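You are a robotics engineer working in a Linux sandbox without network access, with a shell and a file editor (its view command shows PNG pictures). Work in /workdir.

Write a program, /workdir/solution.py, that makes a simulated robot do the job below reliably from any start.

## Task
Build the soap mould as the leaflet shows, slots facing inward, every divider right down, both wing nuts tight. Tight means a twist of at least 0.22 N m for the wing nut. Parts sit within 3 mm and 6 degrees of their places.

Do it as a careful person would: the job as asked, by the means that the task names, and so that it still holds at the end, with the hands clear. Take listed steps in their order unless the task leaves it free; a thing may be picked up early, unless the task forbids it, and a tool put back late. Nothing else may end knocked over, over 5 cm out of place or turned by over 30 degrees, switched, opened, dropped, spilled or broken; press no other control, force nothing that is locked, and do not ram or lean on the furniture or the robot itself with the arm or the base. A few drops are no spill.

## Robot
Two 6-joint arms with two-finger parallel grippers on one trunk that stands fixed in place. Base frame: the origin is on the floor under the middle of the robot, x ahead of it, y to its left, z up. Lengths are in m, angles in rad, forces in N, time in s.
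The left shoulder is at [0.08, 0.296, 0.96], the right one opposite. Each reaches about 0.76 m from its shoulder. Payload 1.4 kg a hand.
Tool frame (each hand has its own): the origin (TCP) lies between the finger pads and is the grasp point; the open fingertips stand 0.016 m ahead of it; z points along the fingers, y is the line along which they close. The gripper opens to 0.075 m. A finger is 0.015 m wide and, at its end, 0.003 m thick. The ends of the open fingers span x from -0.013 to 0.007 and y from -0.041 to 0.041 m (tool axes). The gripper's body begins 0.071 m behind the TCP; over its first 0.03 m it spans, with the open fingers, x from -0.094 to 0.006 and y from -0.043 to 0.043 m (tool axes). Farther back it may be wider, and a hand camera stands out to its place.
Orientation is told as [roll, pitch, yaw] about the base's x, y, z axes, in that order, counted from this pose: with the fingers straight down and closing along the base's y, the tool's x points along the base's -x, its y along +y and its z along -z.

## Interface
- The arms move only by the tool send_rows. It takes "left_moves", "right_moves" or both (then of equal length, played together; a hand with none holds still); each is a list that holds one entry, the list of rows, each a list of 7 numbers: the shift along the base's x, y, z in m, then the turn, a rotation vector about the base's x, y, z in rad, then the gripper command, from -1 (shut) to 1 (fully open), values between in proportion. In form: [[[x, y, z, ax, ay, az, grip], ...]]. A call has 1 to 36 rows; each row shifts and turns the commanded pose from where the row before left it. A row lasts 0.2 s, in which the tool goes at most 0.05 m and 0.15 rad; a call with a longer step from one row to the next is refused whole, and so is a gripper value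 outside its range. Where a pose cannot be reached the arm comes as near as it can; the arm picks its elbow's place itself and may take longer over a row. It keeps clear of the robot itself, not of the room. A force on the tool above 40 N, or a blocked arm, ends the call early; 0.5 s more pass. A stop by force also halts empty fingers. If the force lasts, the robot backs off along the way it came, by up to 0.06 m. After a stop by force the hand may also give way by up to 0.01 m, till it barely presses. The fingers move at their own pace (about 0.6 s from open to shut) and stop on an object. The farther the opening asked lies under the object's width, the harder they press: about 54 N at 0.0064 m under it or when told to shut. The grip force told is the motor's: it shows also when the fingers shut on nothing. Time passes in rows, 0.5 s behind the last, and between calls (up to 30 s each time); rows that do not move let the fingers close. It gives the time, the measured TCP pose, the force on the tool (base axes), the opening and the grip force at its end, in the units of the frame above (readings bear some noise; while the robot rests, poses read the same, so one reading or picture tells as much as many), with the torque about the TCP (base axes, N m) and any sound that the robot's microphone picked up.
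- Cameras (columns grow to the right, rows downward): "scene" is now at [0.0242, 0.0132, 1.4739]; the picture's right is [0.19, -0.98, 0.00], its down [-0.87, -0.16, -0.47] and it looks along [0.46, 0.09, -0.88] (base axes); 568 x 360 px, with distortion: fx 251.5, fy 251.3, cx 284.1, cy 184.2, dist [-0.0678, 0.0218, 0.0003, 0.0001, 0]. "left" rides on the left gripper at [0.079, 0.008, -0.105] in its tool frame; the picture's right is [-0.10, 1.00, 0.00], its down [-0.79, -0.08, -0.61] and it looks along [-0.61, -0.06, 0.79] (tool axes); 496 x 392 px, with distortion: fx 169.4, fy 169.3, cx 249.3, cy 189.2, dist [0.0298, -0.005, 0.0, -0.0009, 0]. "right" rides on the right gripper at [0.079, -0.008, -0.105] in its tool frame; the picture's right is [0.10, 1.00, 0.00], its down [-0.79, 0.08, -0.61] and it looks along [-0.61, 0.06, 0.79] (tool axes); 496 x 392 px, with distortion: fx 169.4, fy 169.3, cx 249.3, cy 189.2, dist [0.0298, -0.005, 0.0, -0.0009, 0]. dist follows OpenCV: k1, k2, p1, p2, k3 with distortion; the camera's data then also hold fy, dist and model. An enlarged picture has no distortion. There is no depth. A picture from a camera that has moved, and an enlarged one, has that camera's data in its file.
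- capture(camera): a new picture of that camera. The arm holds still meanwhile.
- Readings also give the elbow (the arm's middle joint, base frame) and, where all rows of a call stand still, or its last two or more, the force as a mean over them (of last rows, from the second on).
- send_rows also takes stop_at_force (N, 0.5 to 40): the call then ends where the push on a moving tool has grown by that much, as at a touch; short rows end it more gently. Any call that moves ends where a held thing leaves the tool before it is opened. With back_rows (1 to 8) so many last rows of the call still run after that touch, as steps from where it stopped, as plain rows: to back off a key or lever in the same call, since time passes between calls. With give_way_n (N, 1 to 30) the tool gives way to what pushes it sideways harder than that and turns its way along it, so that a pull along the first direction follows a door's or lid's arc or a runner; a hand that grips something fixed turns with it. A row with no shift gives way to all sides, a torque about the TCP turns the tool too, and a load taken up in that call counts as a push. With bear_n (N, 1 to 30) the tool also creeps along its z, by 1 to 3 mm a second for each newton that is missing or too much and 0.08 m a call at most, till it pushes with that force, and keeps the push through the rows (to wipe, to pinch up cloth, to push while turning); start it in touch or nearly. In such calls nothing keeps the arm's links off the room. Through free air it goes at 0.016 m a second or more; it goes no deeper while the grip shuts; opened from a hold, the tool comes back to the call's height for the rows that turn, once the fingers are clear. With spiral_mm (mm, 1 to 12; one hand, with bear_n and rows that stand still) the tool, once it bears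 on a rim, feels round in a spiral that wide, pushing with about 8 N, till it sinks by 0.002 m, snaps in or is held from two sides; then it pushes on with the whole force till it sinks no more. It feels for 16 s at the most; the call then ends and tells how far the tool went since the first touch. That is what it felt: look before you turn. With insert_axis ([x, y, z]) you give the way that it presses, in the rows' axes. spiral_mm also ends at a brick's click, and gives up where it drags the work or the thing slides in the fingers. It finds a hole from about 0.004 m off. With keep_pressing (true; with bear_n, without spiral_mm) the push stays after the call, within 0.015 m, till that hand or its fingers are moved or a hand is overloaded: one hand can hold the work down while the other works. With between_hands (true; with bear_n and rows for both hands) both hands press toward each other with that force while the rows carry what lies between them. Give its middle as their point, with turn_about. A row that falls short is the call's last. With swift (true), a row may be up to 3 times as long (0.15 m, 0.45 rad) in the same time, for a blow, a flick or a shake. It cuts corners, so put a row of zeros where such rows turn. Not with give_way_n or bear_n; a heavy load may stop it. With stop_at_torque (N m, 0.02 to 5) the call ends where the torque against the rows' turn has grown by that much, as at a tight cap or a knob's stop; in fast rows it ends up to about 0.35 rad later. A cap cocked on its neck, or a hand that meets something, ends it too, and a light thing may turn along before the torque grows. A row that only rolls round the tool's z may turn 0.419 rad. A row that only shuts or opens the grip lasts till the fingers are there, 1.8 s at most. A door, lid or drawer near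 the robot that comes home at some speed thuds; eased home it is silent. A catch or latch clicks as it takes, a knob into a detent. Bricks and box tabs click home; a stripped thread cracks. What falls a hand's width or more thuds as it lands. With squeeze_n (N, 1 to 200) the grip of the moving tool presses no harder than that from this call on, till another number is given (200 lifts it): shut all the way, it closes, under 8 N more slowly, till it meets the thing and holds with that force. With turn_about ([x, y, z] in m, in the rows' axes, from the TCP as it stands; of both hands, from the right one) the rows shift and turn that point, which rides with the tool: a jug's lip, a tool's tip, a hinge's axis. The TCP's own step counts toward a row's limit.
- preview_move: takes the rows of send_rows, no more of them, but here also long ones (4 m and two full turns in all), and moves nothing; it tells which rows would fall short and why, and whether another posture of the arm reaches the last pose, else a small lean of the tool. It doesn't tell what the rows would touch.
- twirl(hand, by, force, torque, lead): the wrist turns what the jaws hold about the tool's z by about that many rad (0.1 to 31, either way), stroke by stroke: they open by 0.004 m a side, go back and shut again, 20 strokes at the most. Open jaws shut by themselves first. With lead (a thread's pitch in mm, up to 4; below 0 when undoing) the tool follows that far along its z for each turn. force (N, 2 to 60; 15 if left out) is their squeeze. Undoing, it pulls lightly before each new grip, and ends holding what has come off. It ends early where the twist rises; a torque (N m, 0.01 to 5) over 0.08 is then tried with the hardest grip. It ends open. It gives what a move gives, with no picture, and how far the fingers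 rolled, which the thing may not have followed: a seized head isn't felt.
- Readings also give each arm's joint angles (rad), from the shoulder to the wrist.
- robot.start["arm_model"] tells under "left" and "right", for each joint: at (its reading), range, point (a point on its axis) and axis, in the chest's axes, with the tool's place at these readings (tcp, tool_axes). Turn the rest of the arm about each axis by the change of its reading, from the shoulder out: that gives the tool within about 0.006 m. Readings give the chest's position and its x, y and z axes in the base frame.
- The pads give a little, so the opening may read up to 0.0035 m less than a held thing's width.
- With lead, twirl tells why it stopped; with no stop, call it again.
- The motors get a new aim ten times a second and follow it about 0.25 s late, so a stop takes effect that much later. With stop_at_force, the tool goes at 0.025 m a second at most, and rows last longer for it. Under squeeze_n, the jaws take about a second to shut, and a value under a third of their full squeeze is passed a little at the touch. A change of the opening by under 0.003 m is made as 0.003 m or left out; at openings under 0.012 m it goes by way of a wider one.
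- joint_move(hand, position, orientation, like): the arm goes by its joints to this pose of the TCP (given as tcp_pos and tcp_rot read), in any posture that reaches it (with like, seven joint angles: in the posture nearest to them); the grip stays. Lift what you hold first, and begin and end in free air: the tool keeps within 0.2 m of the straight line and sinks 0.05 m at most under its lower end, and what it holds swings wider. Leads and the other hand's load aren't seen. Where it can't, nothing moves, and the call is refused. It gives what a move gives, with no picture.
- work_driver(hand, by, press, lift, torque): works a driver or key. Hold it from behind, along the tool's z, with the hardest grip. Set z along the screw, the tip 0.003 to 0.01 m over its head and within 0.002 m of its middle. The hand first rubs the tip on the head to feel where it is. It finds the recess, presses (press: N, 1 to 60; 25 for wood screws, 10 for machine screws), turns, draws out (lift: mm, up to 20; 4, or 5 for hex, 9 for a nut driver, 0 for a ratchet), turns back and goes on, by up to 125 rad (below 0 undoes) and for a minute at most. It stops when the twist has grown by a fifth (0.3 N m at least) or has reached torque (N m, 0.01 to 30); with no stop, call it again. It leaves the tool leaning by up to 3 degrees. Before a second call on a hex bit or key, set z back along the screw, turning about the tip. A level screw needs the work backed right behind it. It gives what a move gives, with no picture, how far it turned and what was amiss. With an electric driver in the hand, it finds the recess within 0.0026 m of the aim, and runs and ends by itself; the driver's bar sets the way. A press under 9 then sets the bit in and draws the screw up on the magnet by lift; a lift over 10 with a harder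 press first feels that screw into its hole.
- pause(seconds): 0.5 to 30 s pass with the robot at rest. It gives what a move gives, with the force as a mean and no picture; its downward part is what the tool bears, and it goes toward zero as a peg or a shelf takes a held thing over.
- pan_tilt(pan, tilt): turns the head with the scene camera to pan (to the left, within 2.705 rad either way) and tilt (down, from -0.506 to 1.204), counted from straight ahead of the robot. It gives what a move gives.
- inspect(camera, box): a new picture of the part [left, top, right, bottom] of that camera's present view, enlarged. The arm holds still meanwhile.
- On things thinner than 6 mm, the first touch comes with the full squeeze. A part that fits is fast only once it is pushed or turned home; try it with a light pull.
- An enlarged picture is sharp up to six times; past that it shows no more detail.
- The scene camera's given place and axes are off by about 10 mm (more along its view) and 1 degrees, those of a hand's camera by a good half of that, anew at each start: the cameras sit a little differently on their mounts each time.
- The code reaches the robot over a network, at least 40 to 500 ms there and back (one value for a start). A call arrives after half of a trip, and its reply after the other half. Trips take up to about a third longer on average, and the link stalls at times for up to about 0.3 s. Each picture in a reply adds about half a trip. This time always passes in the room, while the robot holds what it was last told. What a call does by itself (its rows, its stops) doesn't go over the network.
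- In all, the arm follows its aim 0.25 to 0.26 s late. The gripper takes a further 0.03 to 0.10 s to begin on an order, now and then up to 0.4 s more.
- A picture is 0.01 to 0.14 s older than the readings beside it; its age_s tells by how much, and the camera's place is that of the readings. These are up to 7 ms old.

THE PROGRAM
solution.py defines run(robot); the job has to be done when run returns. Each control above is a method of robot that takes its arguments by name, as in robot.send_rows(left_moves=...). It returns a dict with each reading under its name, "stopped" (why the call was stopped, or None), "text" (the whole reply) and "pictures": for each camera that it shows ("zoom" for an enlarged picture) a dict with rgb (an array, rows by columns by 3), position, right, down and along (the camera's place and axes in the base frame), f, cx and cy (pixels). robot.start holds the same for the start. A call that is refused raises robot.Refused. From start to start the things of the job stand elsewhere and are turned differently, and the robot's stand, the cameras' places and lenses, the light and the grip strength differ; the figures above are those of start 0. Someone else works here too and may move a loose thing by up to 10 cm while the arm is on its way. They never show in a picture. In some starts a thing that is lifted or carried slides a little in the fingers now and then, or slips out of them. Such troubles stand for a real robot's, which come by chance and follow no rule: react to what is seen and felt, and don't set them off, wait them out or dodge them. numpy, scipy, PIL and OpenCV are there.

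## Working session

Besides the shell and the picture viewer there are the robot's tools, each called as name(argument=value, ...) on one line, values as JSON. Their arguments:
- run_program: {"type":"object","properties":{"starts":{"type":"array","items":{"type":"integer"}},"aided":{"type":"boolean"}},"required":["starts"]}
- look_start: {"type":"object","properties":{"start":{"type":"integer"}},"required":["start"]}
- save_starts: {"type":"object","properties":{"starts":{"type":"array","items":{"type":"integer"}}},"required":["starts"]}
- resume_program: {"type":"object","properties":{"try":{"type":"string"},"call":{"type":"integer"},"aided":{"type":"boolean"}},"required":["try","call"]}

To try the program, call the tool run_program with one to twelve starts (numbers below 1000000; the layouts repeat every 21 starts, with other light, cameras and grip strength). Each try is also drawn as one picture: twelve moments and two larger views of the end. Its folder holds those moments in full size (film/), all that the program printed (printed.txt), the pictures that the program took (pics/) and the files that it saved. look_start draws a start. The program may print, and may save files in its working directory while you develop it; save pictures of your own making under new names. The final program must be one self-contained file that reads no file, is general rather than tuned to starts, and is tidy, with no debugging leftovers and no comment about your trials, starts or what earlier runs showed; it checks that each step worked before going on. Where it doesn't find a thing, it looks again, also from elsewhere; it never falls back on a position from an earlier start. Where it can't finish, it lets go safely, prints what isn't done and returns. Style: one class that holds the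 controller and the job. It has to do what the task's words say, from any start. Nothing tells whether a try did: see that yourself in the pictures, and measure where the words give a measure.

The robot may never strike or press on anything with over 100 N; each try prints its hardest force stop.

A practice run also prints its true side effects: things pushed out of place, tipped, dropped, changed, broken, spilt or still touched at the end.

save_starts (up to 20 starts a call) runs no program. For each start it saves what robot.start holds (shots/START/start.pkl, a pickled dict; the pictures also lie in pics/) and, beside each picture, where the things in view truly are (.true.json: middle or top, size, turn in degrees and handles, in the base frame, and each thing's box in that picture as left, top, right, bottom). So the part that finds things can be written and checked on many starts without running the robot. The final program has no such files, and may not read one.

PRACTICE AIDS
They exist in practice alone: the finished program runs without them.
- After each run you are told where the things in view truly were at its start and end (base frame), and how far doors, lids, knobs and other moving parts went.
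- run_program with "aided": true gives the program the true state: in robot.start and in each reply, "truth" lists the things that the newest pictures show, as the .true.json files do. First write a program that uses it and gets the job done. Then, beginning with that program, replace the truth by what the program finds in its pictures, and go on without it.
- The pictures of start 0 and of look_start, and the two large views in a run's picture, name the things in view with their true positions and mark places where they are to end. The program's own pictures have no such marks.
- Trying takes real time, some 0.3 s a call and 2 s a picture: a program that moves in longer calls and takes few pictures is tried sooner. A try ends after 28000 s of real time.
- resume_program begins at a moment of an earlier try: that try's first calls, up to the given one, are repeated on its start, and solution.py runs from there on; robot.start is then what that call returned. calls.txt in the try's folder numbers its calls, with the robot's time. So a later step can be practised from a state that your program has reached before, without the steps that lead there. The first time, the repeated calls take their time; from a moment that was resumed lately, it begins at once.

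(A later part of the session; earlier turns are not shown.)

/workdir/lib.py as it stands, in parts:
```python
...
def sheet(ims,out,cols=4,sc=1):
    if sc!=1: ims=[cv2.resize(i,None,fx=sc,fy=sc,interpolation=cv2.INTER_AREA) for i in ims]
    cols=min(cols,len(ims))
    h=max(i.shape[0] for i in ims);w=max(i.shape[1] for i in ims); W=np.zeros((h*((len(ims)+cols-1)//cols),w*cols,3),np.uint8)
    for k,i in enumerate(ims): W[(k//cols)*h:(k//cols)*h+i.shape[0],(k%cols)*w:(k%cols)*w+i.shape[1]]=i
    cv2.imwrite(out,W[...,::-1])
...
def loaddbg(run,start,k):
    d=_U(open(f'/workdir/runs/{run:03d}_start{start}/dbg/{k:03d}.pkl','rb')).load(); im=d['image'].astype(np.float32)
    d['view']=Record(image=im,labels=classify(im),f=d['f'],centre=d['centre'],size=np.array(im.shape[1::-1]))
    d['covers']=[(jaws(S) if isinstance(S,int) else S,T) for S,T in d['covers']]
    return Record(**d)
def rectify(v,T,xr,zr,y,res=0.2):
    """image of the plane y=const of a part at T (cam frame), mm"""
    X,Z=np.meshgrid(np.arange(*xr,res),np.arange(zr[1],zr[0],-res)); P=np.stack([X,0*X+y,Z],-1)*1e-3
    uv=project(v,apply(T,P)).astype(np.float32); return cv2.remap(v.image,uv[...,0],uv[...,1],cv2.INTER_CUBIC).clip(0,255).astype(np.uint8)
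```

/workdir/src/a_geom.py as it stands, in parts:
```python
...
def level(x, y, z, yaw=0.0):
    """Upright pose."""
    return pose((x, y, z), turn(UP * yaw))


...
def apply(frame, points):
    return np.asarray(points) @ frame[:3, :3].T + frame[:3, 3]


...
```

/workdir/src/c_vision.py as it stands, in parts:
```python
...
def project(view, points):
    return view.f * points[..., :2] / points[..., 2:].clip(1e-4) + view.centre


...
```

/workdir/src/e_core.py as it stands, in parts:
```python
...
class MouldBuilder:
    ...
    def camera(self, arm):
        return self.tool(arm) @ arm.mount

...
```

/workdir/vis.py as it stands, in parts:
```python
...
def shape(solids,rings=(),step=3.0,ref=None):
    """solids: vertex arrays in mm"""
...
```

```bash
cd /workdir && cat src/g_plan.py src/h_hand.py x/dbg.py x/e6.py
```

```text
    # -------------------------------------------------------------- planning

    def effort(self, arm, tools):
        """How awkward it is to come down on each tool pose; infinite out of reach."""
        room = np.minimum(inverse(arm.chain, tools)[1], inverse(arm.chain, raised(tools, 0.06))[1])
        return np.where(room > 0.04, 0.15 / room.clip(0.04, 0.5) + 3 * (1 + tools[..., 2, 2]), np.inf)

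    def cheapest(self, arm, tools, extra, openings, things):
        """In each column of a table of tool poses the best one that is in reach and free: its cost and its row."""
        table = self.effort(arm, tools) + extra
        costs, rows = np.full(len(openings), np.inf), np.zeros(len(openings), int)
        for column, opening in enumerate(openings):
            for row in np.argsort(table[:, column])[:4]:
                if table[row, column] < costs[column] and table[row, column] < costs.min() + 6:
                    room = self.room(self.hand(tools[row, column], opening), things, 0.015)
                    cost = table[row, column] + 6 * (1 - room / 0.015) ** 2
                    if room > 1.2 * MM and cost < costs[column]:
                        costs[column], rows[column] = cost, row
        return costs, rows

    def spots(self, part, rests):
        """Free places on the table for a part in the given rests, and a cost for each."""
        blocked = ~self.ground | self.reserved
        for shape, frame in self.things(part):
            blocked |= footprint(apply(frame, shape.corners))
        space = cv2.distanceTransform((~blocked).astype(np.uint8), cv2.DIST_L2, 5) * CELL
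        x, y, yaw = (a.ravel() for a in np.meshgrid(np.arange(0.24, 0.57, 0.03), np.arange(-0.54, 0.55, 0.03),
                                                    np.arange(12) * 30 * DEG))
        places = pose(np.c_[x, y, 0 * x + TABLE], turn(np.outer(yaw, UP)))
        length = part.shape.high[0]
        gaps = np.min([space[cells_of(places[:, :3, 3] + along * places[:, :3, 0])]
                       for along in np.linspace(-length, length, 11)], 0) - np.ptp(apply(rests[0], part.shape.corners)[:, 1]) / 2
        costs = 2 * norm(places[:, :2, 3] - part.pose[:2, 3], axis=1) + 30 * (0.05 - gaps).clip(0) + 3 * np.abs(x - 0.38)
        free = gaps > 0.02
        return np.concatenate([places[free] @ rest for rest in rests]), np.tile(costs[free], len(rests))

    def plan(self, part, goals, extra=0.0):
        """Chooses the arm and the grasp that take a part to one of the goals, or else to a handier place."""
        grasps = part.shape.grasps
        tools, costs = np.array([grasp.tool for grasp in grasps]), np.array([grasp.cost for grasp in grasps])
        wide, narrow = [grasp.opening for grasp in grasps], [grasp.width + RELEASE for grasp in grasps]
        things = self.things(part)
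        slops = [(yaw, roll) for yaw, roll in SLOPS if not part.on or abs(yaw) <= 20 and abs(roll) <= 8]
        tips = apply(part.pose, (tools @ (0, 0, 0.01, 1))[:, :3])
        spins = [turn_of(turn(UP * yaw * DEG) @ turn(part.pose[:3, 0] * roll * DEG)) for yaw, roll in slops]
        approaches = np.array([[about(tip, spin) for tip in tips] for spin in spins]) @ part.pose @ tools
        penalty = np.array([[(abs(yaw) / 15 + abs(roll) / 8) + 2 * bool(yaw or roll)] for yaw, roll in slops])
        picks = [self.cheapest(arm, approaches, costs + penalty, wide, things) for arm in self.arms]

        def best(frames, puts):
            totals = np.array([pick[0] + put[0] for pick, put in zip(picks, puts)])
            side, column = np.unravel_index(totals.argmin(), totals.shape)
            row = picks[side][1][column]
            return Record(cost=totals.min(), arm=self.arms[side], grasp=grasps[column], index=puts[side][1][column],
                          goal=frames[puts[side][1][column]], slop=slops[row],
                          approach=inv(part.pose) @ approaches[row, column], direct=frames is goals)

        puts = [self.cheapest(arm, goals[:, None] @ tools, costs + np.reshape(extra, (-1, 1)), narrow, things)
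                for arm in self.arms]
        plans = [best(goals, puts)]
        if plans[0].cost > 3 + np.min(extra):
            upright = part.pose[2, 2] > 0.7 or part.shape is not NUT
            frames, detours = self.spots(part, [np.eye(4)] if upright else NUT.rests[:1])
            table = frames[:, None] @ tools
            onward = np.min([(self.effort(arm, table) + put[0]).min(1) for arm, put in zip(self.arms, puts)], 0)
            plans.append(best(frames, [self.cheapest(arm, table, (detours + onward + 2)[:, None], narrow, things)
                                       for arm in self.arms]))
        plan = min(plans, key=lambda entry: entry.cost)
        DEBUG('plan', part.shape.name, np.array([p.cost for p in plans]), plan.arm.side, 'slop', plan.slop, 'tip', plan.grasp.tool[:3, 3] * 1e3,
              'tilt', [round(np.arcsin(-(T @ plan.grasp.tool)[2, 0]) / DEG) for T in (part.pose, plan.goal)], 'to', plan.goal[:3, 3] * 1e3, round(yaw_of(plan.goal) / DEG))
        if plan.cost == np.inf:
            raise Setback(f"the {part.shape.name} is out of reach")
        return plan

    # -------------------------------------------------------------- handling

    def approach(self, arm, part, tool, opening, sink=0.0):
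        """Brings the open jaws round a part, to a tool pose in its frame, looking twice on the way down."""
        arm.opening = opening
        self.travel(arm, inverse(arm.chain, raised(part.pose @ tool, 0.055))[0])
        tip = apply(part.pose @ tool, (0, 0, 0.016))
        over = apply(part.pose, part.shape.corners)[:, 2].max() - tip[2] + 0.008
        for doubt in ((6 * MM, 2 * DEG), (2 * MM, 1 * DEG)):
            if not self.look(arm, part, doubt=doubt):
                raise Setback(f"the {part.shape.name} is no longer in its place")
            if doubt[0] > 2 * MM:
                self.settle(arm, raised(part.pose @ tool, over), within=2 * MM)
        self.settle(arm, part.pose @ tool, within=1.5 * MM, tries=2)
        if sink:
            self.slide(arm, raised(part.pose @ tool, -sink), pace=0.1, shiver=0.7)
        miss = gap(self.tool(arm), part.pose @ tool)
        DEBUG('  approach miss', dev(inv(part.pose @ tool) @ self.tool(arm)), arm.force)
        if norm(miss[:3]) > 6 * MM + sink:
            raise Setback(f"the jaws did not get round the {part.shape.name}")

    def pick(self, plan, part):
        arm, grasp = plan.arm, plan.grasp
        self.approach(arm, part, plan.approach, WIDE_OPEN if max(map(abs, plan.slop)) > 20 else grasp.opening,
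                      grasp.sink)
        self.grip(arm, 0, squeeze_n=20 if grasp.sink else 200)
        DEBUG('  width', arm.width, grasp.width)
        if abs(arm.width - grasp.width + 1 * MM) > 2.8 * MM:
            raise Setback(f"the jaws did not shut on the {part.shape.name}")
        miss = gap(np.eye(4), inv(self.tool(arm)) @ part.pose @ plan.approach) * (1, 0, 1, 0, 1, 0)
        part.held, part.on, arm.load = pose(miss[:3], turn(miss[3:])) @ inv(grasp.tool), None, part
        arm.grasped = arm.width
        self.slide(arm, raised(self.tool(arm), 0.02), raised(self.tool(arm), 0.06), pace=0.35)
        self.check_load(arm)

    def check_load(self, arm):
        """Makes sure that the load is still in the jaws, and measures how it sits there."""
        part = arm.load
        if arm.width > arm.grasped - 2 * MM:
            body = Record(shape=part.shape, pose=inv(arm.mount) @ part.held, held=True, slack=SLIPPED)
            view = self.picture(arm, apply(body.pose, part.shape.at))
            covers = [(jaws(round(arm.width / MM)), inv(arm.mount))]
            result = fit([view], np.eye(4), ROUGH, [body], covers, narrowing(0.04 * view.f))
            result.view, result.covers, result.bodies, result.shift, result.fix = view, covers, [body], np.eye(4), np.eye(4); REPORT(self, arm, 'load', part, result)
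            if body.match > 0.6:
                part.held = arm.mount @ body.pose
            return
        raise Setback(f"the {part.shape.name} slipped out of the jaws")

    def let_go(self, arm, lift=0.055):
        """Takes the strain off the arm, opens the jaws a little and draws them up."""
        self.send(arm, [arm.angles + arm.sag])
        here, part = self.tool(arm), arm.load
        self.grip(arm, min(arm.width + RELEASE, WIDE_OPEN))
        if part:
            part.pose, part.held, arm.load = here @ part.held, None, None
        self.slide(arm, raised(here, 0.02), pace=0.25, shiver=0.7)
        self.slide(arm, raised(here, lift), pace=0.6)

    def put_down(self, arm, frame):
        """Sets the load on the table."""
        part = arm.load
        self.travel(arm, inverse(arm.chain, raised(frame @ inv(part.held), 0.05))[0])
        self.check_load(arm)
        self.settle(arm, raised(frame @ inv(part.held), 0.008), within=2 * MM)
        self.slide(arm, raised(frame @ inv(part.held), -0.007), pace=0.15, shiver=0.7)
        DEBUG('  put', dev(inv(frame) @ self.tool(arm) @ part.held), arm.force)
        self.let_go(arm)
        rest = max(part.shape.rests, key=lambda entry: entry[2, :3] @ part.pose[2, :3])
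        place = part.pose @ inv(rest)
        part.pose = level(*place[:2, 3], TABLE, yaw_of(place)) @ rest
        if not self.look(arm, part):
            raise Setback(f"the {part.shape.name} did not stay as it was set down")

    def fetch(self, part, goals, extra=0.0):
        """Gets a part into a hand that can take it to one of the goals. Returns the plan for that."""
        for _ in range(4):
            if self.group(part)[0].guesses:
                self.examine(self.group(part)[0])
            plan = self.plan(part, goals, extra)
            self.pick(plan, part)
            if plan.direct:
                return plan
            self.put_down(plan.arm, plan.goal)
        raise Setback(f"no grasp takes the {part.shape.name} to its place")

    def set_aside(self, part):
        """Moves a part to a free place; a nut is stood up on the way."""
        leans = [turn([angle * DEG, 0, 0]) for angle in ((-22, 22) if part.shape is NUT else (0,))]
        rests = [pose(-UP * (part.shape.corners @ lean[2]).min(), lean) for lean in leans]
        plan = self.fetch(part, *self.spots(part, rests))
        self.put_down(plan.arm, plan.goal)

    # -------------------------------------------------------------- the base

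    def choose_way(self):
        """Poses that lead the base, clear of the dividers' block, to where both arms can work all over it."""
        start, rack = self.base.pose, self.group(self.block)
        blocked = np.any([footprint(apply(part.pose, part.shape.corners)) for part in rack], 0)
        space = cv2.distanceTransform((~blocked).astype(np.uint8), cv2.DIST_L2, 5) * CELL
        yaw = yaw_of(start) + wrap(np.pi / 2 - yaw_of(start), np.pi)
        rim, ways = BASE.at[BASE.at[:, 2] < 1 * MM], []
        loose = [apply(part.pose, part.shape.corners) for part in self.parts if part.shape in LOOSE and not part.on]
        for x, y in product(np.arange(0.35, 0.5, 0.01), np.arange(-0.06, 0.13, 0.02)):
            end = np.array([x, y, yaw])
            if not self.top[cells_of(apply(level(x, y, TABLE, yaw), 1.08 * rim))].all():
                continue
            first = np.r_[start[:2, 3], yaw_of(start)]
            for bend, via in enumerate(((first + end) / 2, (x, first[1], yaw), (first[0], y, yaw))):
                way = [level(a, b, TABLE, c) for a, b, c in np.r_[np.linspace(first, via, 12), np.linspace(via, end, 12)]]
                gaps = np.array([space[cells_of(apply(frame, rim))].min() for frame in way])
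                tight = (min(0.04, gaps[0]) - gaps.min()).clip(0) + (0.04 - gaps[-1]).clip(0)
                swept = np.concatenate([apply(frame, 1.25 * rim[::8]) for frame in way])
                inside = hull_planes(np.vstack([swept - UP, swept + UP]))[None]
                in_the_way = sum(depth_in(inside, corners).max() > 0 for corners in loose)
                ways.append((2 * x + abs(y) + 0.02 * bool(bend) + 8 * tight + 0.04 * in_the_way, way))
        if not ways:
            raise Setback("there is no room to work on the base")
        return min(ways, key=lambda entry: entry[0])[1]

    def drag(self, stud, shift):
        """Pulls the base along the table by one of its studs."""
        grasps = [grasp for grasp in BASE.grasps if grasp.tool[0, 3] * stud[0] > 0]
        tools = self.base.pose @ np.array([grasp.tool for grasp in grasps])
        options = []
        for arm, share in product(self.arms, (1, 0.6)):
            extra = self.effort(arm, pose(share * shift) @ tools) + [grasp.cost for grasp in grasps] + 8 * (1 - share)
            costs = self.cheapest(arm, tools[None], extra, [grasps[0].opening] * len(grasps), self.things())[0]
            options.append((costs.min(), arm, grasps[costs.argmin()], share))
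        cost, arm, grasp, share = min(options, key=lambda entry: entry[0])
        if cost == np.inf:
            raise Setback("the base is out of reach")
        self.approach(arm, self.base, grasp.tool, grasp.opening)
        self.grip(arm, 0, squeeze_n=200)
        if arm.width < 4 * MM:
            raise Setback("the jaws did not shut on the stud")
        start, before = self.tool(arm), self.base.pose
        self.slide(arm, moved(start, share * shift + 0.01 * unit(shift)), pace=0.25)
        done = (self.tool(arm) - start)[:3, 3] * (1, 1, 0)
        DEBUG('  dragged', arm.side, shift * 1e3, done * 1e3, arm.force)
        self.let_go(arm, 0.075)
        lever = 1.8 * before[:3, :3] @ stud
        spin = np.arctan2(np.cross(lever, done)[2], lever @ (lever + done))
        self.base.pose = about(apply(before, stud), UP * spin, done) @ before
        if not self.look(arm, self.base, doubt=(15 * MM, 6 * DEG)):
            raise Setback("the base is not where it was pulled to")
        DEBUG('  spin', spin / DEG, wrap(yaw_of(self.base.pose) - yaw_of(before)) / DEG)

    def bring_base(self):
        """Clears the way and draws the base within good reach."""
        way = self.choose_way()
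        self.reserved = np.any([footprint(apply(frame, BASE.corners), 0.025) for frame in way], 0)
        for part in self.parts:
            if part.shape in LOOSE and not part.on and (self.reserved & footprint(apply(part.pose, part.shape.corners))).any():
                self.set_aside(part)
        studs = np.array([seat[:3, 3] for seat in NUT.seats])
        track = np.array([apply(frame, studs) for frame in way])
        for _ in range(30):
            shifts = track - apply(self.base.pose, studs)
            lengths = norm(shifts, axis=2).max(1)
            DEBUG('base', self.base.pose[:2, 3] * 1e3, yaw_of(self.base.pose) / DEG, 'left', lengths[-1])
            if lengths[-1] < 0.015:
                self.reserved = footprint(apply(self.base.pose, BASE.corners), 0.025)
                return
            ahead = shifts[np.flatnonzero(lengths <= max(0.075, lengths.min() + 0.02))[-1]]
            pull = norm(ahead, axis=1) + 0.3 * (ahead * unit(studs * (1, 0, 0) @ self.base.pose[:3, :3].T)).sum(1)
            self.drag(studs[pull.argmax()], ahead[pull.argmax()])
        raise Setback("the base would not come nearer")

    # -------------------------------------------------------------- fitting the parts

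    def watch(self, arm, seat):
        """Brings the other hand to where its camera sees the load's way into a seat from the side."""
        other, part = self.other(arm), arm.load
        goal = self.base.pose @ seat
        point = apply(goal, part.shape.middle)
        radial = np.arctan2(*(point - other.chain.points[0])[1::-1])
        heading = radial + wrap(yaw_of(goal) + np.pi / 2 - radial, np.pi).clip(-45 * DEG, 45 * DEG)
        holder = [member for height in (0, 0.1) for member in self.hand(raised(goal @ inv(part.held), height), arm.width)]
        other.fix, other.opening = np.eye(4), WIDE_OPEN
        for posture in self.vantages(other, point, 0.3, heading, 54 * DEG):
            tool = forward(other.chain, posture)
            back = inv(holder[1][1])
            if (self.room(self.hand(tool, WIDE_OPEN), holder, 0.06) >= 0.06
                    and self.room(self.hand(tool, WIDE_OPEN), self.things()) >= 0.03
                    and crossed(WRIST, apply(back @ goal, part.shape.corners), (back @ tool @ other.mount)[:3, 3]).mean() < 0.3):
                return self.travel(other, posture, alone=False)
        raise Setback(f"there is no place to watch the {part.shape.name} from")

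    def side_view(self, arm, part):
        """Measures with the other hand's camera how high and how level a part is over the base."""
        other = self.other(arm)
        camera, frame = self.camera(other), self.tool(arm) @ part.held if arm.load else part.pose
        bodies = [Record(shape=each.shape, pose=each.pose, held=False, slack=PLAY if each.on else FIXED)
                  for each in self.group(self.base) if each is not part]
        bodies.append(Record(shape=part.shape, pose=frame, held=False, slack=SINKING))
        hands = self.hand(self.tool(arm), arm.width) + self.hand(self.tool(other), other.width)[:1]
        covers = [(shape, inv(camera) @ place) for shape, place in hands]
        points = np.vstack([apply(frame, part.shape.corners), apply(self.base.pose, BASE.corners)])
        view = self.picture(other, apply(inv(camera), points), 6)
        result = fit([view], camera, ROUGH / 9, bodies, covers, narrowing(0.04 * view.f))
        result.view, result.covers, result.bodies, result.shift, result.fix = view, covers, bodies, np.eye(4), np.eye(4); REPORT(self, other, 'side', part, result); DEBUG('   change', dev(inv(frame) @ bodies[-1].pose))
        if bodies[0].match < 0.6 or bodies[-1].support < 20:
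            raise Setback(f"the {part.shape.name} cannot be made out over the base")
        other.fix = result.camera @ inv(camera) @ other.fix
        if arm.load:
            part.held = inv(self.tool(arm)) @ bodies[-1].pose
        return bodies[-1].pose

    def over_seat(self, arm, seat, height, aside=(0, 0)):
        """The tool's pose that has the load at a height over its seat."""
        return self.base.pose @ seat @ pose((*aside, height)) @ inv(arm.load.held)

    def sight_seat(self, arm, seat, doubt):
        """Measures the load and its seat through the holding hand's camera, the end under the camera closely."""
        part = arm.load
        points = np.vstack([apply(frame, part.shape.at) for frame in (self.base.pose @ seat, self.tool(arm) @ part.held)])
        _, down, along = apply(inv(self.camera(arm)), points).T
        nearest = points[down / along < (down / along).min() + 0.25]
        spots = [points, nearest] if doubt[0] < 3 * MM else [np.vstack([points, apply(self.base.pose, BASE.corners)])]
        if not self.look(arm, self.base, *spots, doubt=doubt):
            raise Setback("the base is no longer in its place")

    def height_over(self, arm, part, seat):
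        """How far the part's higher end is from being right down."""
        frame = inv(self.base.pose @ seat) @ self.side_view(arm, part)
        DEBUG('  at', dev(frame), arm.force)
        return frame[2, 3] + abs(frame[2, 0]) * part.shape.high[0]

    def insert(self, arm, seat):
        """Lowers the load into its seat, a pose in the base's frame, and lets go once it is right down."""
        part, drop = arm.load, arm.load.shape.drop
        self.travel(arm, inverse(arm.chain, self.over_seat(arm, seat, max(drop + 0.025, 0.05)))[0])
        self.check_load(arm)
        self.sight_seat(arm, seat, (6 * MM, 2 * DEG))
        self.watch(arm, seat)
        self.side_view(arm, part)
        for probe in PROBES * MM:
            self.settle(arm, self.over_seat(arm, seat, drop + 0.005))
            self.sight_seat(arm, seat, (2 * MM, 0.7 * DEG))
            self.settle(arm, self.over_seat(arm, seat, drop + 0.002, probe), within=0.9 * MM)
            DEBUG('  from', dev(inv(self.base.pose @ seat) @ self.tool(arm) @ part.held))
            self.slide(arm, self.over_seat(arm, seat, drop - 0.01, probe), pace=0.06, shiver=1)
            if self.height_over(arm, part, seat) < drop - 0.003:
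                self.slide(arm, self.over_seat(arm, seat, -0.008), pace=0.15, shiver=1)
                if self.height_over(arm, part, seat) < 1.5 * MM:
                    break
        else:
            raise Setback(f"the {part.shape.name} would not go in")
        self.let_go(arm)
        part.pose, part.on = self.base.pose @ seat, self.base
        if self.height_over(arm, part, seat) > 1.5 * MM:
            raise Setback(f"the {part.shape.name} did not stay right down")

    def fit_in(self, shape):
        """Puts a part of this shape into one of the free seats."""
        placed = [inv(self.base.pose) @ part.pose for part in self.group(self.base) if part.shape is shape]
        seats = [seat for seat in shape.seats if all(norm((seat - frame)[:3, 3]) > 0.02 for frame in placed)]
        if shape not in (SIDE, END):
            seats += [seat @ level(0, 0, 0, np.pi) for seat in seats]
        part = min((part for part in self.parts if part.shape is shape and part.on is not self.base),
                   key=lambda part: part.pose[0, 3])
        plan = self.fetch(part, self.base.pose @ np.array(seats))
        self.insert(plan.arm, seats[plan.index])


import pickle,os,sys,time
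np.set_printoptions(precision=2,suppress=True,linewidth=200)
DEBUG=print
_n=[0]; _calls=[0]; KEEP=[]
_SHAPES=dict(BASE=BASE,SIDE=SIDE,END=END,SPINE=SPINE,CROSS=CROSS,BAR=BAR,NUT=NUT,BLOCK=BLOCK,LEAFLET=LEAFLET)
def _name(S): return next((k for k,v in _SHAPES.items() if v is S),None)
def _draw(v,scene,res=None,text=None):
    img=v.image.clip(0,255).astype(np.uint8)
    for k,s in res.searches:
        S,T=scene[k]; uv=project(v,apply(T,S.at[s.index]))
        for p,c,t in zip(uv,s.counts,s.trust):
            if abs(p).max()<5000: cv2.circle(img,tuple(int(round(x*8)) for x in p),6,((0,255,0) if t>.05 else (255,0,0)) if c else ((0,200,255) if t>.05 else (0,0,255)),-1,cv2.LINE_AA,3)
    if text: cv2.putText(img,text,(3,14),0,0.5,(255,255,0),1,cv2.LINE_AA)
    return img
def dev(T): g=gap(np.eye(4),T); return np.r_[g[:3]*1e3,g[3:]/DEG].round(1)
def REPORT(m,arm,what,part,r):
    os.makedirs('dbg',exist_ok=True); _n[0]+=1
    scene=[(b.shape,b.pose if b.held else inv(r.camera)@b.pose) for b in r.bodies]
    c=pose(apply(r.bodies[0].pose,r.bodies[0].shape.middle))
    print(f'#{_n[0]}',what,arm.side[0],_name(part.shape),f'z{r.view.f/arm.lens.f:.1f}',' '.join(f'{b.match:.2f}/{b.support:.0f}' for b in r.bodies),'shift',dev(inv(c)@r.shift@c)[[0,1,5]],'fix',dev(inv(c)@r.fix@c)[2:5],
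          *(['held',dev(inv(arm.load.held)@arm.mount@r.bodies[-1].pose)] if arm.load else []))
    cv2.imwrite('dbg/%03d.jpg'%_n[0],_draw(r.view,scene,r,'%d %s %s'%(_n[0],what,_name(part.shape)))[...,::-1],[cv2.IMWRITE_JPEG_QUALITY,90])
    with open('dbg/%03d.pkl'%_n[0],'wb') as f: _P(f).dump(dict(what=what,image=r.view.image.round().clip(0,255).astype(np.uint8),f=r.view.f,centre=r.view.centre,scene=scene,camera=r.camera,
          covers=[(S if _name(S) else round(arm.width*1e3),T) for S,T in r.covers],held=[b.held for b in r.bodies]))
class _P(pickle.Pickler):
    def persistent_id(self,o): return _name(o) if isinstance(o,Record) else None
class _U(pickle.Unpickler):
    def persistent_load(self,k): return _SHAPES[k]
class Counted:
    def __init__(s,r): s.r=r; s.start=r.start; s.Refused=r.Refused
    def __getattr__(s,k):
        def f(**kw): _calls[0]+=1; return getattr(s.r,k)(**kw)
        return f
def SAVE(m,name=''):
    d={k:v for k,v in vars(m).items() if k not in('robot','reply')}
    with open(f'state{_calls[0]}.pkl','wb') as f: _P(f).dump((d,_calls[0]))
    print('== saved',name,'call',_calls[0],'t',m.reply['time'])
def BEGIN(robot):
    """fresh builder, or the one saved at the moment this run resumes from"""
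    robot=Counted(robot)
    if robot.start['time']<0.5: return MouldBuilder(robot),True
    m=MouldBuilder.__new__(MouldBuilder); d,_calls[0]=_U(open(open('/workdir/x/resume.txt').read().strip(),'rb')).load()
    vars(m).update(d); m.robot=robot; m.note(robot.start); return m,False
def run(robot):
    m,fresh=BEGIN(robot)
    if fresh: m.take_stock(); SAVE(m)
    if m.reserved is False: m.bring_base(); SAVE(m)
    for S in (SIDE,END,SPINE,CROSS,BAR):
        while any(p.shape is S and p.on is not m.base for p in m.parts):
            m.fit_in(S); SAVE(m,S.name)
```

```bash
cd /workdir && cat runs/020_start0/printed.txt | cut -c1-220; cat d.py; cat lib.py | head -120; cat shots/0/pics/*scene*.true.json | head -c 3000
```

```text
  scores [281.85 161.4   14.28  -1.69 -41.18 -50.15]
#1 examine l SIDE z2.0 1.00/468 shift [ 0.3 -4.  -0.3] fix [ 3.8 -0.5 -0.3]
  scores [283.43 283.33 162.7  162.67]
#2 examine l SIDE z2.2 1.00/470 shift [-0.   0.1 -0. ] fix [ 0.  -0.2 -0.1]
plan long side [0.8] left slop (0, 0) tip [-54.   0.  46.] tilt [0, 0] to [309.04  25.67 750.  ] -87
#3 look l SIDE z1.8 1.00/230 shift [ 1.  -3.  -0.1] fix [ 1.9  0.1 -0.1]
#4 look l SIDE z1.8 0.94/217 shift [0.1 0.4 0. ] fix [ 1.1 -0.1 -0.1]
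  approach miss [-0.2  0.1 -0.2 -0.  -0.  -0.2] [ 0.4 -0.2 -0.5]
  width 0.0116 0.012
#5 load l SIDE z1.6 0.92/87 shift [0. 0. 0.] fix [0. 0. 0.] held [ 0.1 -0.1  3.8 -0.6  0.1 -0.4]
#6 load l SIDE z1.6 0.80/76 shift [0. 0. 0.] fix [0. 0. 0.] held [-0.1 -0.2  2.5 -0.4 -0.3  0. ]
#7 look l BASE z1.3 0.98/510 0.77/81 shift [-1.6  1.2 -0.2] fix [-1.3  0.2 -0. ] held [-0.  0.  0.  0.  0.  0.]
#8 side r SIDE z4.1 1.00/450 0.98/186 shift [0. 0. 0.] fix [0. 0. 0.]
   change [-0.1  0.1 -6.9  0.7 -0.1  0. ]
#9 look l BASE z6.1 0.97/487 0.81/162 shift [0.8 0.7 0.2] fix [ 0.   0.2 -0.1] held [ 0.5  0.1 -0.1  0.8 -0.  -0. ]
  from [-0.4 -0.8  9.6 -0.1  0.1  0. ]
#10 side r SIDE z4.3 0.98/354 0.94/116 shift [0. 0. 0.] fix [0. 0. 0.]
   change [ 0.2  0.  -0.1  0.1  0.1 -0. ]
  at [-0.1  0.8  0.1  0.2  0.1  0.1] [ 1.2 -2.  -1.1]
#11 side r SIDE z4.3 0.97/354 0.99/121 shift [0. 0. 0.] fix [0. 0. 0.]
   change [ 0.1 -0.   0.4  0.1 -0.  -0. ]
  at [0.4 0.8 0.2 0.3 0.1 0.1] [ 1.5 -1.5  3.5]
#12 side r SIDE z4.3 0.96/461 0.99/156 shift [0. 0. 0.] fix [0. 0. 0.]
   change [ 0.6  0.   0.5  0.2 -0.  -0.1]
  at [ 0.6  0.   0.5  0.2 -0.  -0.1] [-0.8  0.2 -1. ]
== saved long side call 246 t 403.6
  scores [ 229.91  126.97   14.86    5.9   -95.17 -101.01]
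#13 examine l SIDE z1.8 1.00/396 shift [ 3.3  4.9 -0.4] fix [ 2.5 -0.5 -0. ]
  scores [239.58 239.32 136.4  134.99]
#14 examine l SIDE z2.1 1.00/403 shift [1.9 0.4 0. ] fix [ 0.2 -0.2  0.1]
plan long side [1.87] left slop (0, 0) tip [62.13 -0.   44.36] tilt [30, 30] to [414.13  33.05 750.  ] 93
#15 look l SIDE z1.8 1.00/188 shift [0.7 1.3 0.1] fix [ 1.7 -0.1 -0.1]
#16 look l SIDE z1.9 0.99/264 shift [-0.3 -0.8 -0. ] fix [ 0.1 -0.9  0.2]
  approach miss [ 0.5  0.8  0.5 -0.1  0.1  0. ] [ 2.4  2.1 -0.6]
  width 0.0114 0.012
#17 load l SIDE z2.0 1.00/124 shift [0. 0. 0.] fix [0. 0. 0.] held [-0.8  0.3  0.1 -0.4  0.  -0.4]
#18 load l SIDE z2.0 0.86/112 shift [0. 0. 0.] fix [0. 0. 0.] held [ 0.3 -0.   0.3  0.2 -0.  -0. ]
#19 look l BASE z1.5 0.89/366 0.98/355 0.89/123 shift [ 1.1 -0.5 -0. ] fix [-1.2  0.2 -0.1] held [-0.2 -0.1 -0.1 -0.2  0.1  0.2]
#20 side r SIDE z4.1 0.59/216 0.93/126 0.00/0 shift [0. 0. 0.] fix [0. 0. 0.]
   change [ 0.  0.  0. -0. -0. -0.]
Traceback (most recent call last):
  File "solution.py", line 1479, in run
    m.fit_in(S); SAVE(m,S.name)
    ~~~~~~~~^^^
  File "solution.py", line 1427, in fit_in
    self.insert(plan.arm, seats[plan.index])
    ~~~~~~~~~~~^^^^^^^^^^^^^^^^^^^^^^^^^^^^^
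  File "solution.py", line 1400, in insert
    self.side_view(arm, part)
    ~~~~~~~~~~~~~~^^^^^^^^^^^
  File "solution.py", line 1367, in side_view
    raise Setback(f"the {part.shape.name} cannot be made out over the base")
<run_path>.Setback: the long side cannot be made out over the base
import sys,glob,cv2,numpy as np
run=glob.glob(f'runs/{int(sys.argv[1]):03d}_start{sys.argv[2]}')[0]; sc=float(sys.argv[3]); cols=int(sys.argv[4])
ims=[cv2.resize(cv2.imread(f'{run}/dbg/{int(k):03d}.jpg'),None,fx=sc,fy=sc,interpolation=cv2.INTER_AREA if sc<1 else cv2.INTER_CUBIC) for k in sys.argv[5:]]
cols=min(cols,len(ims)); h=max(i.shape[0] for i in ims);w=max(i.shape[1] for i in ims); W=np.zeros((h*((len(ims)+cols-1)//cols),w*cols,3),np.uint8)
for k,i in enumerate(ims): W[(k//cols)*h:(k//cols)*h+i.shape[0],(k%cols)*w:(k%cols)*w+i.shape[1]]=i
cv2.imwrite('v/m.png',W); print(W.shape)
import pickle,inspect,glob
for _f in sorted(glob.glob('/workdir/src/[a-d]_*.py')): exec(compile(open(_f).read(),_f,'exec'))
np.set_printoptions(precision=2,suppress=True,linewidth=200)
def white(rgb):
    m=np.median(rgb[300:390,200:300].reshape(-1,3).astype(float),0); return (m[1]/m).astype(np.float32)
def gains_of(st,side): return white(pickle.load(open(f'/workdir/shots/{st}/start.pkl','rb'))['pictures'][side]['rgb'])
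def sheet(ims,out,cols=4,sc=1):
    if sc!=1: ims=[cv2.resize(i,None,fx=sc,fy=sc,interpolation=cv2.INTER_AREA) for i in ims]
    cols=min(cols,len(ims))
    h=max(i.shape[0] for i in ims);w=max(i.shape[1] for i in ims); W=np.zeros((h*((len(ims)+cols-1)//cols),w*cols,3),np.uint8)
    for k,i in enumerate(ims): W[(k//cols)*h:(k//cols)*h+i.shape[0],(k%cols)*w:(k%cols)*w+i.shape[1]]=i
    cv2.imwrite(out,W[...,::-1])
COL=np.array([np.mean([c for b,c in enumerate([[0,130,0],[40,40,40],[255,255,255],[240,210,130],[150,60,20],[255,140,0],[150,0,255]]) if k>>b&1] or [[0,160,255]],0) for k in range(128)]).astype(np.uint8)
def draw(v,scene,covers=(),sc=1,text=None):
    img=cv2.resize(v.image.clip(0,255).astype(np.uint8),None,fx=sc,fy=sc,interpolation=cv2.INTER_CUBIC)
    for S,T in scene:
        k,_,o=edges_in_sight(S,T,list(scene)+list(covers)); X=apply(T,S.at[k]); uv=(project(v,X)+.5)*sc-.5
        for p,oo,z in zip(uv,o,X[:,2]):
            if abs(p).max()<5000 and z>0.01: cv2.circle(img,tuple(int(round(x*8)) for x in p),5,(255,0,0) if oo else (0,80,255),-1,cv2.LINE_AA,3)
    if text: cv2.putText(img,text,(3,12),0,0.45,(255,255,0),1,cv2.LINE_AA)
    return img
def body(shape,T,slack=(1e-5,)*6,held=False): return Record(shape=shape,pose=T,slack=np.array(slack),held=held)
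WIDE=np.diag([.02]*3+[.06]*3)**2
def coarse(v,S,T,rng=0.13):
    m=np.where(v.labels&S.colour>0,1,np.where(v.labels&GREY>0,0,-1)).astype(np.float32)
    R=int(v.f*rng); best=None
    for a in np.radians([-6,-3,0,3,6]):
        T1=moved(T,spin=unit(T[:3,3])*a)
        s=silhouette(v,S,T1).astype(np.float32); s=s-0.5*(cv2.dilate(s,np.ones((15,15)))-s)
        c=cv2.matchTemplate(cv2.copyMakeBorder(m,R,R,R,R,cv2.BORDER_CONSTANT,value=0),s,cv2.TM_CCORR)
        _,mx,_,loc=cv2.minMaxLoc(c)
        if best is None or mx>best[0]: best=(mx,T1,np.array(loc)-R)
    _,T1,d=best; c=np.clip(project(v,T1[:3,3]),0,v.size)
    a=unit(np.r_[(c-v.centre)/v.f,1]);b=unit(np.r_[(c+d-v.centre)/v.f,1])
    return pose(axes=turn(np.cross(a,b)))@T1
def bundle(model,names,sets,par={},iters=4,reaches=(3,2,2),step=2.0,slack=(.02,)*3+(.06,)*3):
    """sets: list of [views,T(cam frame),covers(list or fn)]; model returns dict for make_shape"""
    par={**{k:p.default for k,p in inspect.signature(model).parameters.items()},**par}
    for it in range(iters):
        S=make_shape('x',**model(**par),step=step)
        def pts(m):
            so=m['solids']; P=[so[int(s)][int(a)]*(1-t)+so[int(s)][int(b)]*t for s,a,b,t in S.source]; a=np.arange(16)*np.pi/8
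            for z,r,_ in m.get('rings',()): P+=list(np.c_[r*np.cos(a),r*np.sin(a),z+0*a])
            return np.array(P)/1e3
        dP=[(pts(model(**{**par,n:par[n]+0.1}))-S.at)/0.1 for n in names]
        A=np.eye(len(names))*0.5;B=np.zeros(len(names));rs=[]
        for st in sets:
            b=body(S,st[1],slack,True); res=fit(st[0],np.eye(4),WIDE,[b],st[2],reaches); st[1]=b.pose
            if not res.searches: continue
            J=np.vstack([np.c_[s.slopes[:,6:],np.array([(d[s.index]*s.slopes[:,6:9]).sum(1) for d in dP]).T] for _,s in res.searches])
            R=np.concatenate([s.miss for _,s in res.searches]);W=np.concatenate([s.trust for _,s in res.searches])
            H=(J.T*W)@J;g=(J.T*W)@R; H[:6,:6]+=np.diag(1/np.square(slack))
            G=np.linalg.solve(H[:6,:6],H[:6,6:]); A+=H[6:,6:]-H[6:,:6]@G; B+=g[6:]-G.T@g[:6]; rs.append((np.sqrt((W*R*R).sum()/max(W.sum(),1e-6)),b.match))
        x=np.linalg.solve(A,B)
        for n,d in zip(names,x): par[n]=round(float(par[n]+d),2)
    print({n:par[n] for n in names},np.sqrt(np.diag(inv(A))).round(2)); rs=np.array(rs); print('rms',np.median(rs[:,0]).round(2),'match',np.sort(rs[:,1])[:12])
    return par,make_shape('x',**model(**par))
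import json
def loadpic(f):
    d=json.load(open(f[:-4]+'.json')); d['rgb']=cv2.imread(f)[...,::-1].copy(); return d
def lab(v): return Record(**{**vars(v),'image':COL[v.labels]})

def drawres(v,scene,res,sc=2):
    img=cv2.resize(v.image.clip(0,255).astype(np.uint8),None,fx=sc,fy=sc,interpolation=cv2.INTER_CUBIC)
    for k,s in res.searches:
        if s.view is not v: continue
        S,T=scene[k]; uv=(project(v,apply(T,S.at[s.index]))+.5)*sc-.5
        for p,c,t in zip(uv,s.counts,s.trust): cv2.circle(img,tuple(int(round(x*8)) for x in p),6,((0,255,0) if t>.05 else (255,0,0)) if c else ((0,200,255) if t>.05 else (0,0,255)),-1,cv2.LINE_AA,3)
    return img

def loadshots(n):
    d=pickle.load(open(f'/workdir/data/s{n}.pkl','rb')); out=[]
    for s in d['shots']:
        im=s['image'].astype(np.float32); out.append(Record(side=s['side'],camera=s['camera'],view=Record(image=im,labels=classify(im),f=s['f'],centre=s['centre'],size=np.array(im.shape[1::-1]))))
    return d['base'],out

SHAPES=dict(BASE=BASE,SIDE=SIDE,END=END,SPINE=SPINE,CROSS=CROSS,BAR=BAR,NUT=NUT,BLOCK=BLOCK,LEAFLET=LEAFLET)
class _U(pickle.Unpickler):
    def persistent_load(self,k): return SHAPES[k]
def loaddbg(run,start,k):
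    d=_U(open(f'/workdir/runs/{run:03d}_start{start}/dbg/{k:03d}.pkl','rb')).load(); im=d['image'].astype(np.float32)
    d['view']=Record(image=im,labels=classify(im),f=d['f'],centre=d['centre'],size=np.array(im.shape[1::-1]))
    d['covers']=[(jaws(S) if isinstance(S,int) else S,T) for S,T in d['covers']]
    return Record(**d)
def rectify(v,T,xr,zr,y,res=0.2):
    """image of the plane y=const of a part at T (cam frame), mm"""
    X,Z=np.meshgrid(np.arange(*xr,res),np.arange(zr[1],zr[0],-res)); P=np.stack([X,0*X+y,Z],-1)*1e-3
    uv=project(v,apply(T,P)).astype(np.float32); return cv2.remap(v.image,uv[...,0],uv[...,1],cv2.INTER_CUBIC).clip(0,255).astype(np.uint8)
{"time_s": 0.0, "things": [{"name": "mould base", "centre": [0.509, 0.13, 0.784], "size": [0.27, 0.15, 0.088], "yaw": -90.0, "tilt": 0, "foot_top_z": [0.74, 0.828], "box": [232, 127, 318, 177]}, {"name": "long mould side", "centre": [0.327, 0.382, 0.764], "size": [0.244, 0.012, 0.048], "yaw": 92.0, "tilt": 0, "foot_top_z": [0.74, 0.788], "box": [148, 173, 226, 193]}, {"name": "short mould end", "centre": [0.462, 0.316, 0.76], "size": [0.1, 0.01, 0.04], "yaw": -31.0, "tilt": 0, "foot_top_z": [0.74, 0.78], "box": [206, 141, 228, 166]}, {"name": "clamp bar", "centre": [0.351, 0.126, 0.748], "size": [0.018, 0.136, 0.016], "yaw": 139.0, "tilt": 0, "foot_top_z": [0.74, 0.756], "box": [253, 175, 282, 210]}, {"name": "long mould side", "centre": [0.65, 0.533, 0.764], "size": [0.244, 0.012, 0.048], "yaw": 178.0, "tilt": 0, "foot_top_z": [0.74, 0.788], "box": [163, 84, 192, 133]}, {"name": "short mould end", "centre": [0.625, 0.277, 0.76], "size": [0.1, 0.01, 0.04], "yaw": -76.0, "tilt": 0, "foot_top_z": [0.74, 0.78], "box": [230, 113, 257, 124]}, {"name": "clamp bar", "centre": [0.539, 0.411, 0.748], "size": [0.018, 0.136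, 0.016], "yaw": 6.0, "tilt": 0, "foot_top_z": [0.74, 0.756]}, {"name": "long divider", "centre": [0.584, -0.161, 0.764], "size": [0.18, 0.004, 0.036], "yaw": -58.0, "tilt": 0, "foot_top_z": [0.746, 0.782], "box": [338, 133, 386, 156]}, {"name": "cross divider", "centre": [0.498, -0.215, 0.773], "size": [0.1, 0.004, 0.054], "yaw": -58.0, "tilt": 0, "foot_top_z": [0.746, 0.8], "box": [363, 160, 393, 176]}, {"name": "cross divider", "centre": [0.526, -0.197, 0.773], "size": [0.1, 0.004, 0.054], "yaw": -58.0, "tilt": 0, "foot_top_z": [0.746, 0.8], "box": [358, 152, 387, 168]}, {"name": "cross divider", "centre": [0.555, -0.179, 0.773], "size": [0.1, 0.004, 0.054], "yaw": -58.0, "tilt": 0, "foot_top_z": [0.746, 0.8], "box": [354, 144, 382, 160]}, {"name": "wing nut", "centre": [0.384, 0.007, 0.747], "size": [0.038, 0.015, 0.02], "yaw": 160.0, "tilt": 90, "foot_top_z": [0.74, 0.755], "box": [301, 183, 309, 194]}, {"name": "wing nut", "centre": [0.429, -0.157, 0.747], "size": [0.038, 0.015, 0.02], "yaw": -32.0, "tilt": 90, "foot_top_z": [0.74, 0.755], "box": [354, 182, 363, 191]}, {"name": "divider block", "centre": [0.541, -0.188, 0.747], "size": [0.07, 0.122, 0.014], "yaw": -58.0, "tilt": 0, "foot_top_z": [0.74, 0.754], "box": [352, 143, 387, 177]}]}
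```

```bash
cd /workdir && python3 d.py 020 0 1 3 8 9 10 11 12 16
```

```text
(776, 1488, 3)
```

View /workdir/v/m.png

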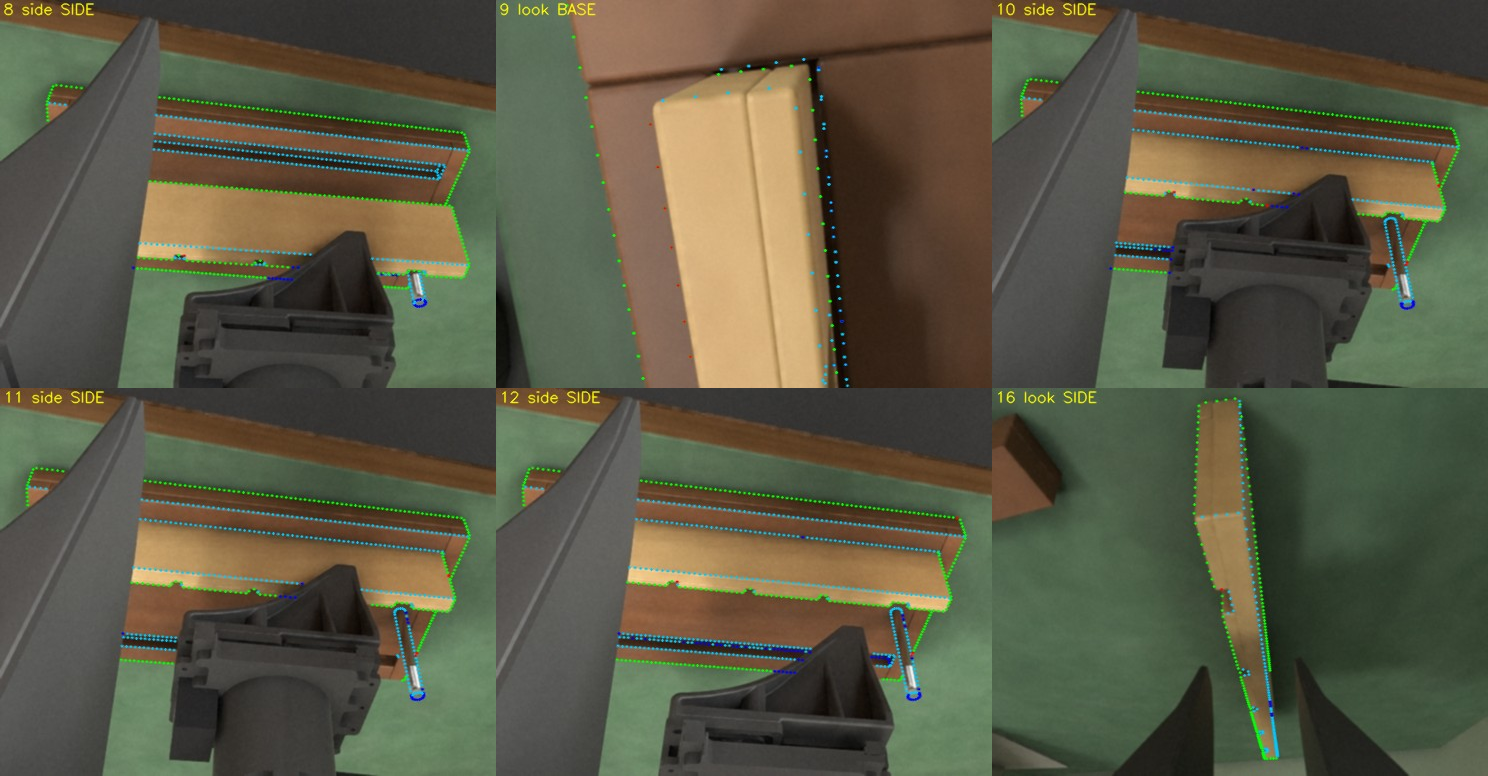

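```bash
cd /workdir && export OMP_NUM_THREADS=1 OPENBLAS_NUM_THREADS=1 && cat > t17.py <<'E'
from lib import *
ims=[]
for k in (8,10,12,20):
    d=loaddbg(20,0,k); T=d.scene[0][1]; eye=inv(T)[:3,3]; print(k,eye*1e3)
    for sx in (110,-110):
        a=np.arctan2(eye[1],eye[0]-sx*1e-3)+np.pi/2
        im=rectify(d.view,T@level(sx*1e-3,0,0,a),(-15,15),(10,100),0,0.2).copy()
        for z in (18,80,84,88): cv2.line(im,(0,int((100-z)*5)),(20,int((100-z)*5)),(255,0,0),1)
        ims.append(im)
sheet(ims,'v/m.png',8)
E
python3 t17.py; ls runs/020_start0 runs/020_start0/film; cat runs/020_start0/*.json 2>/dev/null | head -c 600
```

```text
8 [-46.34 358.07 358.96]
10 [-47.79 357.75 357.77]
12 [-49.86 357.9  356.7 ]
20 [-30.   338.4  407.21]
runs/020_start0:
calls.txt
dbg
film
film.png
pics
printed.txt
solution.py
state246.pkl

runs/020_start0/film:
00_351s.png
01_351s.png
02_377s.png
03_377s.png
04_377s.png
05_398s.png
06_398s.png
07_420s.png
08_420s.png
09_420s.png
10_432s.png
11_432s.png
```

View /workdir/v/m.png

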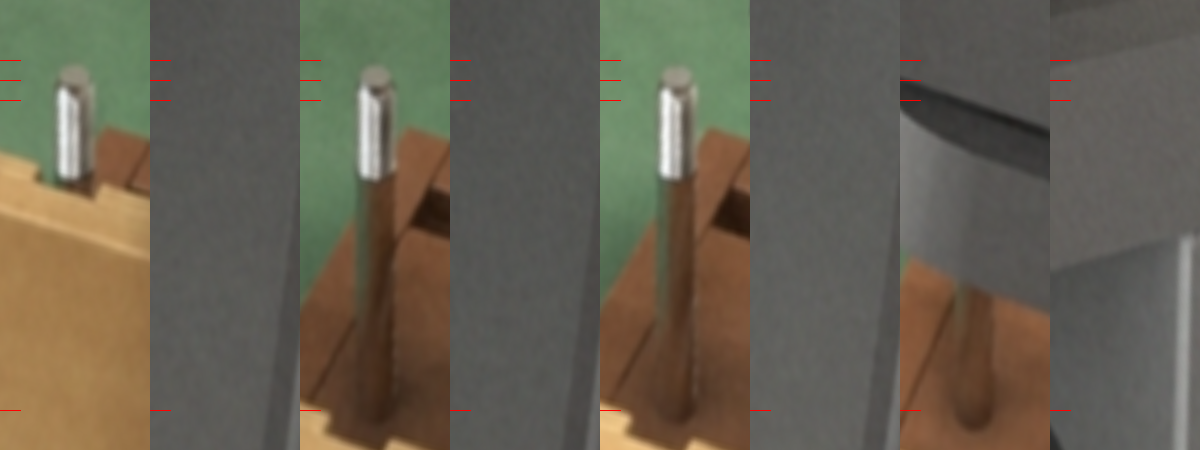

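```bash
cd /workdir && python3 d.py 020 0 1 2 19 20 && python3 - <<'E'
import cv2,numpy as np
a=cv2.imread('/workdir/v/m.png'); b=cv2.imread('/workdir/runs/020_start0/film/11_432s.png'); print(b.shape)
b=cv2.resize(b,None,fx=a.shape[0]/b.shape[0],fy=a.shape[0]/b.shape[0],interpolation=cv2.INTER_AREA)
cv2.imwrite('/workdir/v/m.png',np.hstack([a,b]))
E
```

```text
(388, 992, 3)
(400, 640, 3)
```

View /workdir/v/m.png

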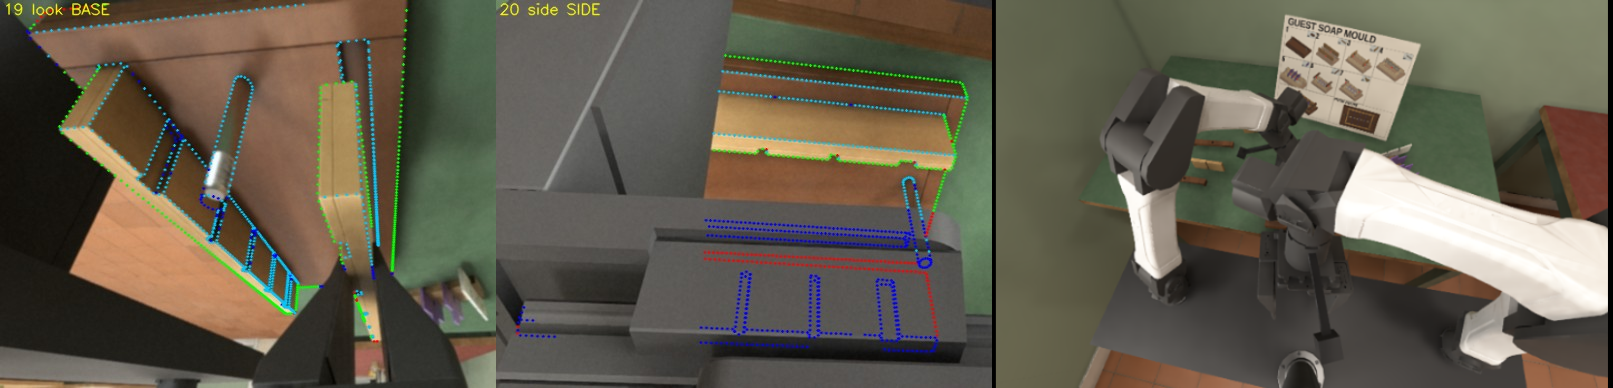

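```bash
cd /workdir && export OMP_NUM_THREADS=1 OPENBLAS_NUM_THREADS=1 && tail -5 runs/020_start0/calls.txt | cut -c1-300; ls runs/020_start0/pics | tail -4; cat > t17.py <<'E'
from lib import *
d=loaddbg(20,0,20)
print(d.f,d.centre,d.camera.round(3))
for S,T in d.covers: print(S.name,(d.camera@T).round(3))
for S,T in d.scene: print(S.name,(d.camera@T)[:3,3].round(3))
im=d.image.copy()
for S,T in d.covers:
    uv=project(d.view,apply(T,S.at))
    for p in uv:
        if abs(p).max()<3000: cv2.circle(im,tuple(int(x) for x in p),1,(255,255,0),-1)
sheet([im,cv2.resize(cv2.imread('runs/020_start0/film.png')[...,::-1],None,fx=.6,fy=.6,interpolation=cv2.INTER_AREA)],'v/m.png',2)
E
python3 t17.py
```

```text
261 429.8 s send_rows
262 430.0 s inspect
263 430.3 s inspect
264 431.8 s send_rows
265 431.9 s inspect
305_zoom.json
305_zoom.png
307_zoom.json
307_zoom.png
686.8 [ 413.1 -103.5] [[-0.28  0.92  0.29  0.03]
 [ 0.95  0.21  0.23 -0.02]
 [ 0.15  0.34 -0.93  1.15]
 [ 0.    0.    0.    1.  ]]
jaws [[-0.06  1.    0.02  0.41]
 [ 0.88  0.06 -0.47  0.1 ]
 [-0.47 -0.01 -0.89  0.84]
 [ 0.    0.    0.    1.  ]]
jaws [[-0.06  1.    0.02  0.41]
 [ 0.88  0.06 -0.47  0.1 ]
 [-0.47 -0.01 -0.89  0.84]
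 [ 0.    0.    0.    1.  ]]
jaws [[-0.93 -0.19 -0.33  0.06]
 [-0.22  0.97  0.05  0.02]
 [ 0.31  0.12 -0.94  1.03]
 [ 0.    0.    0.    1.  ]]
base [0.36 0.03 0.74]
long side [0.31 0.03 0.75]
long side [0.41 0.04 0.79]
```

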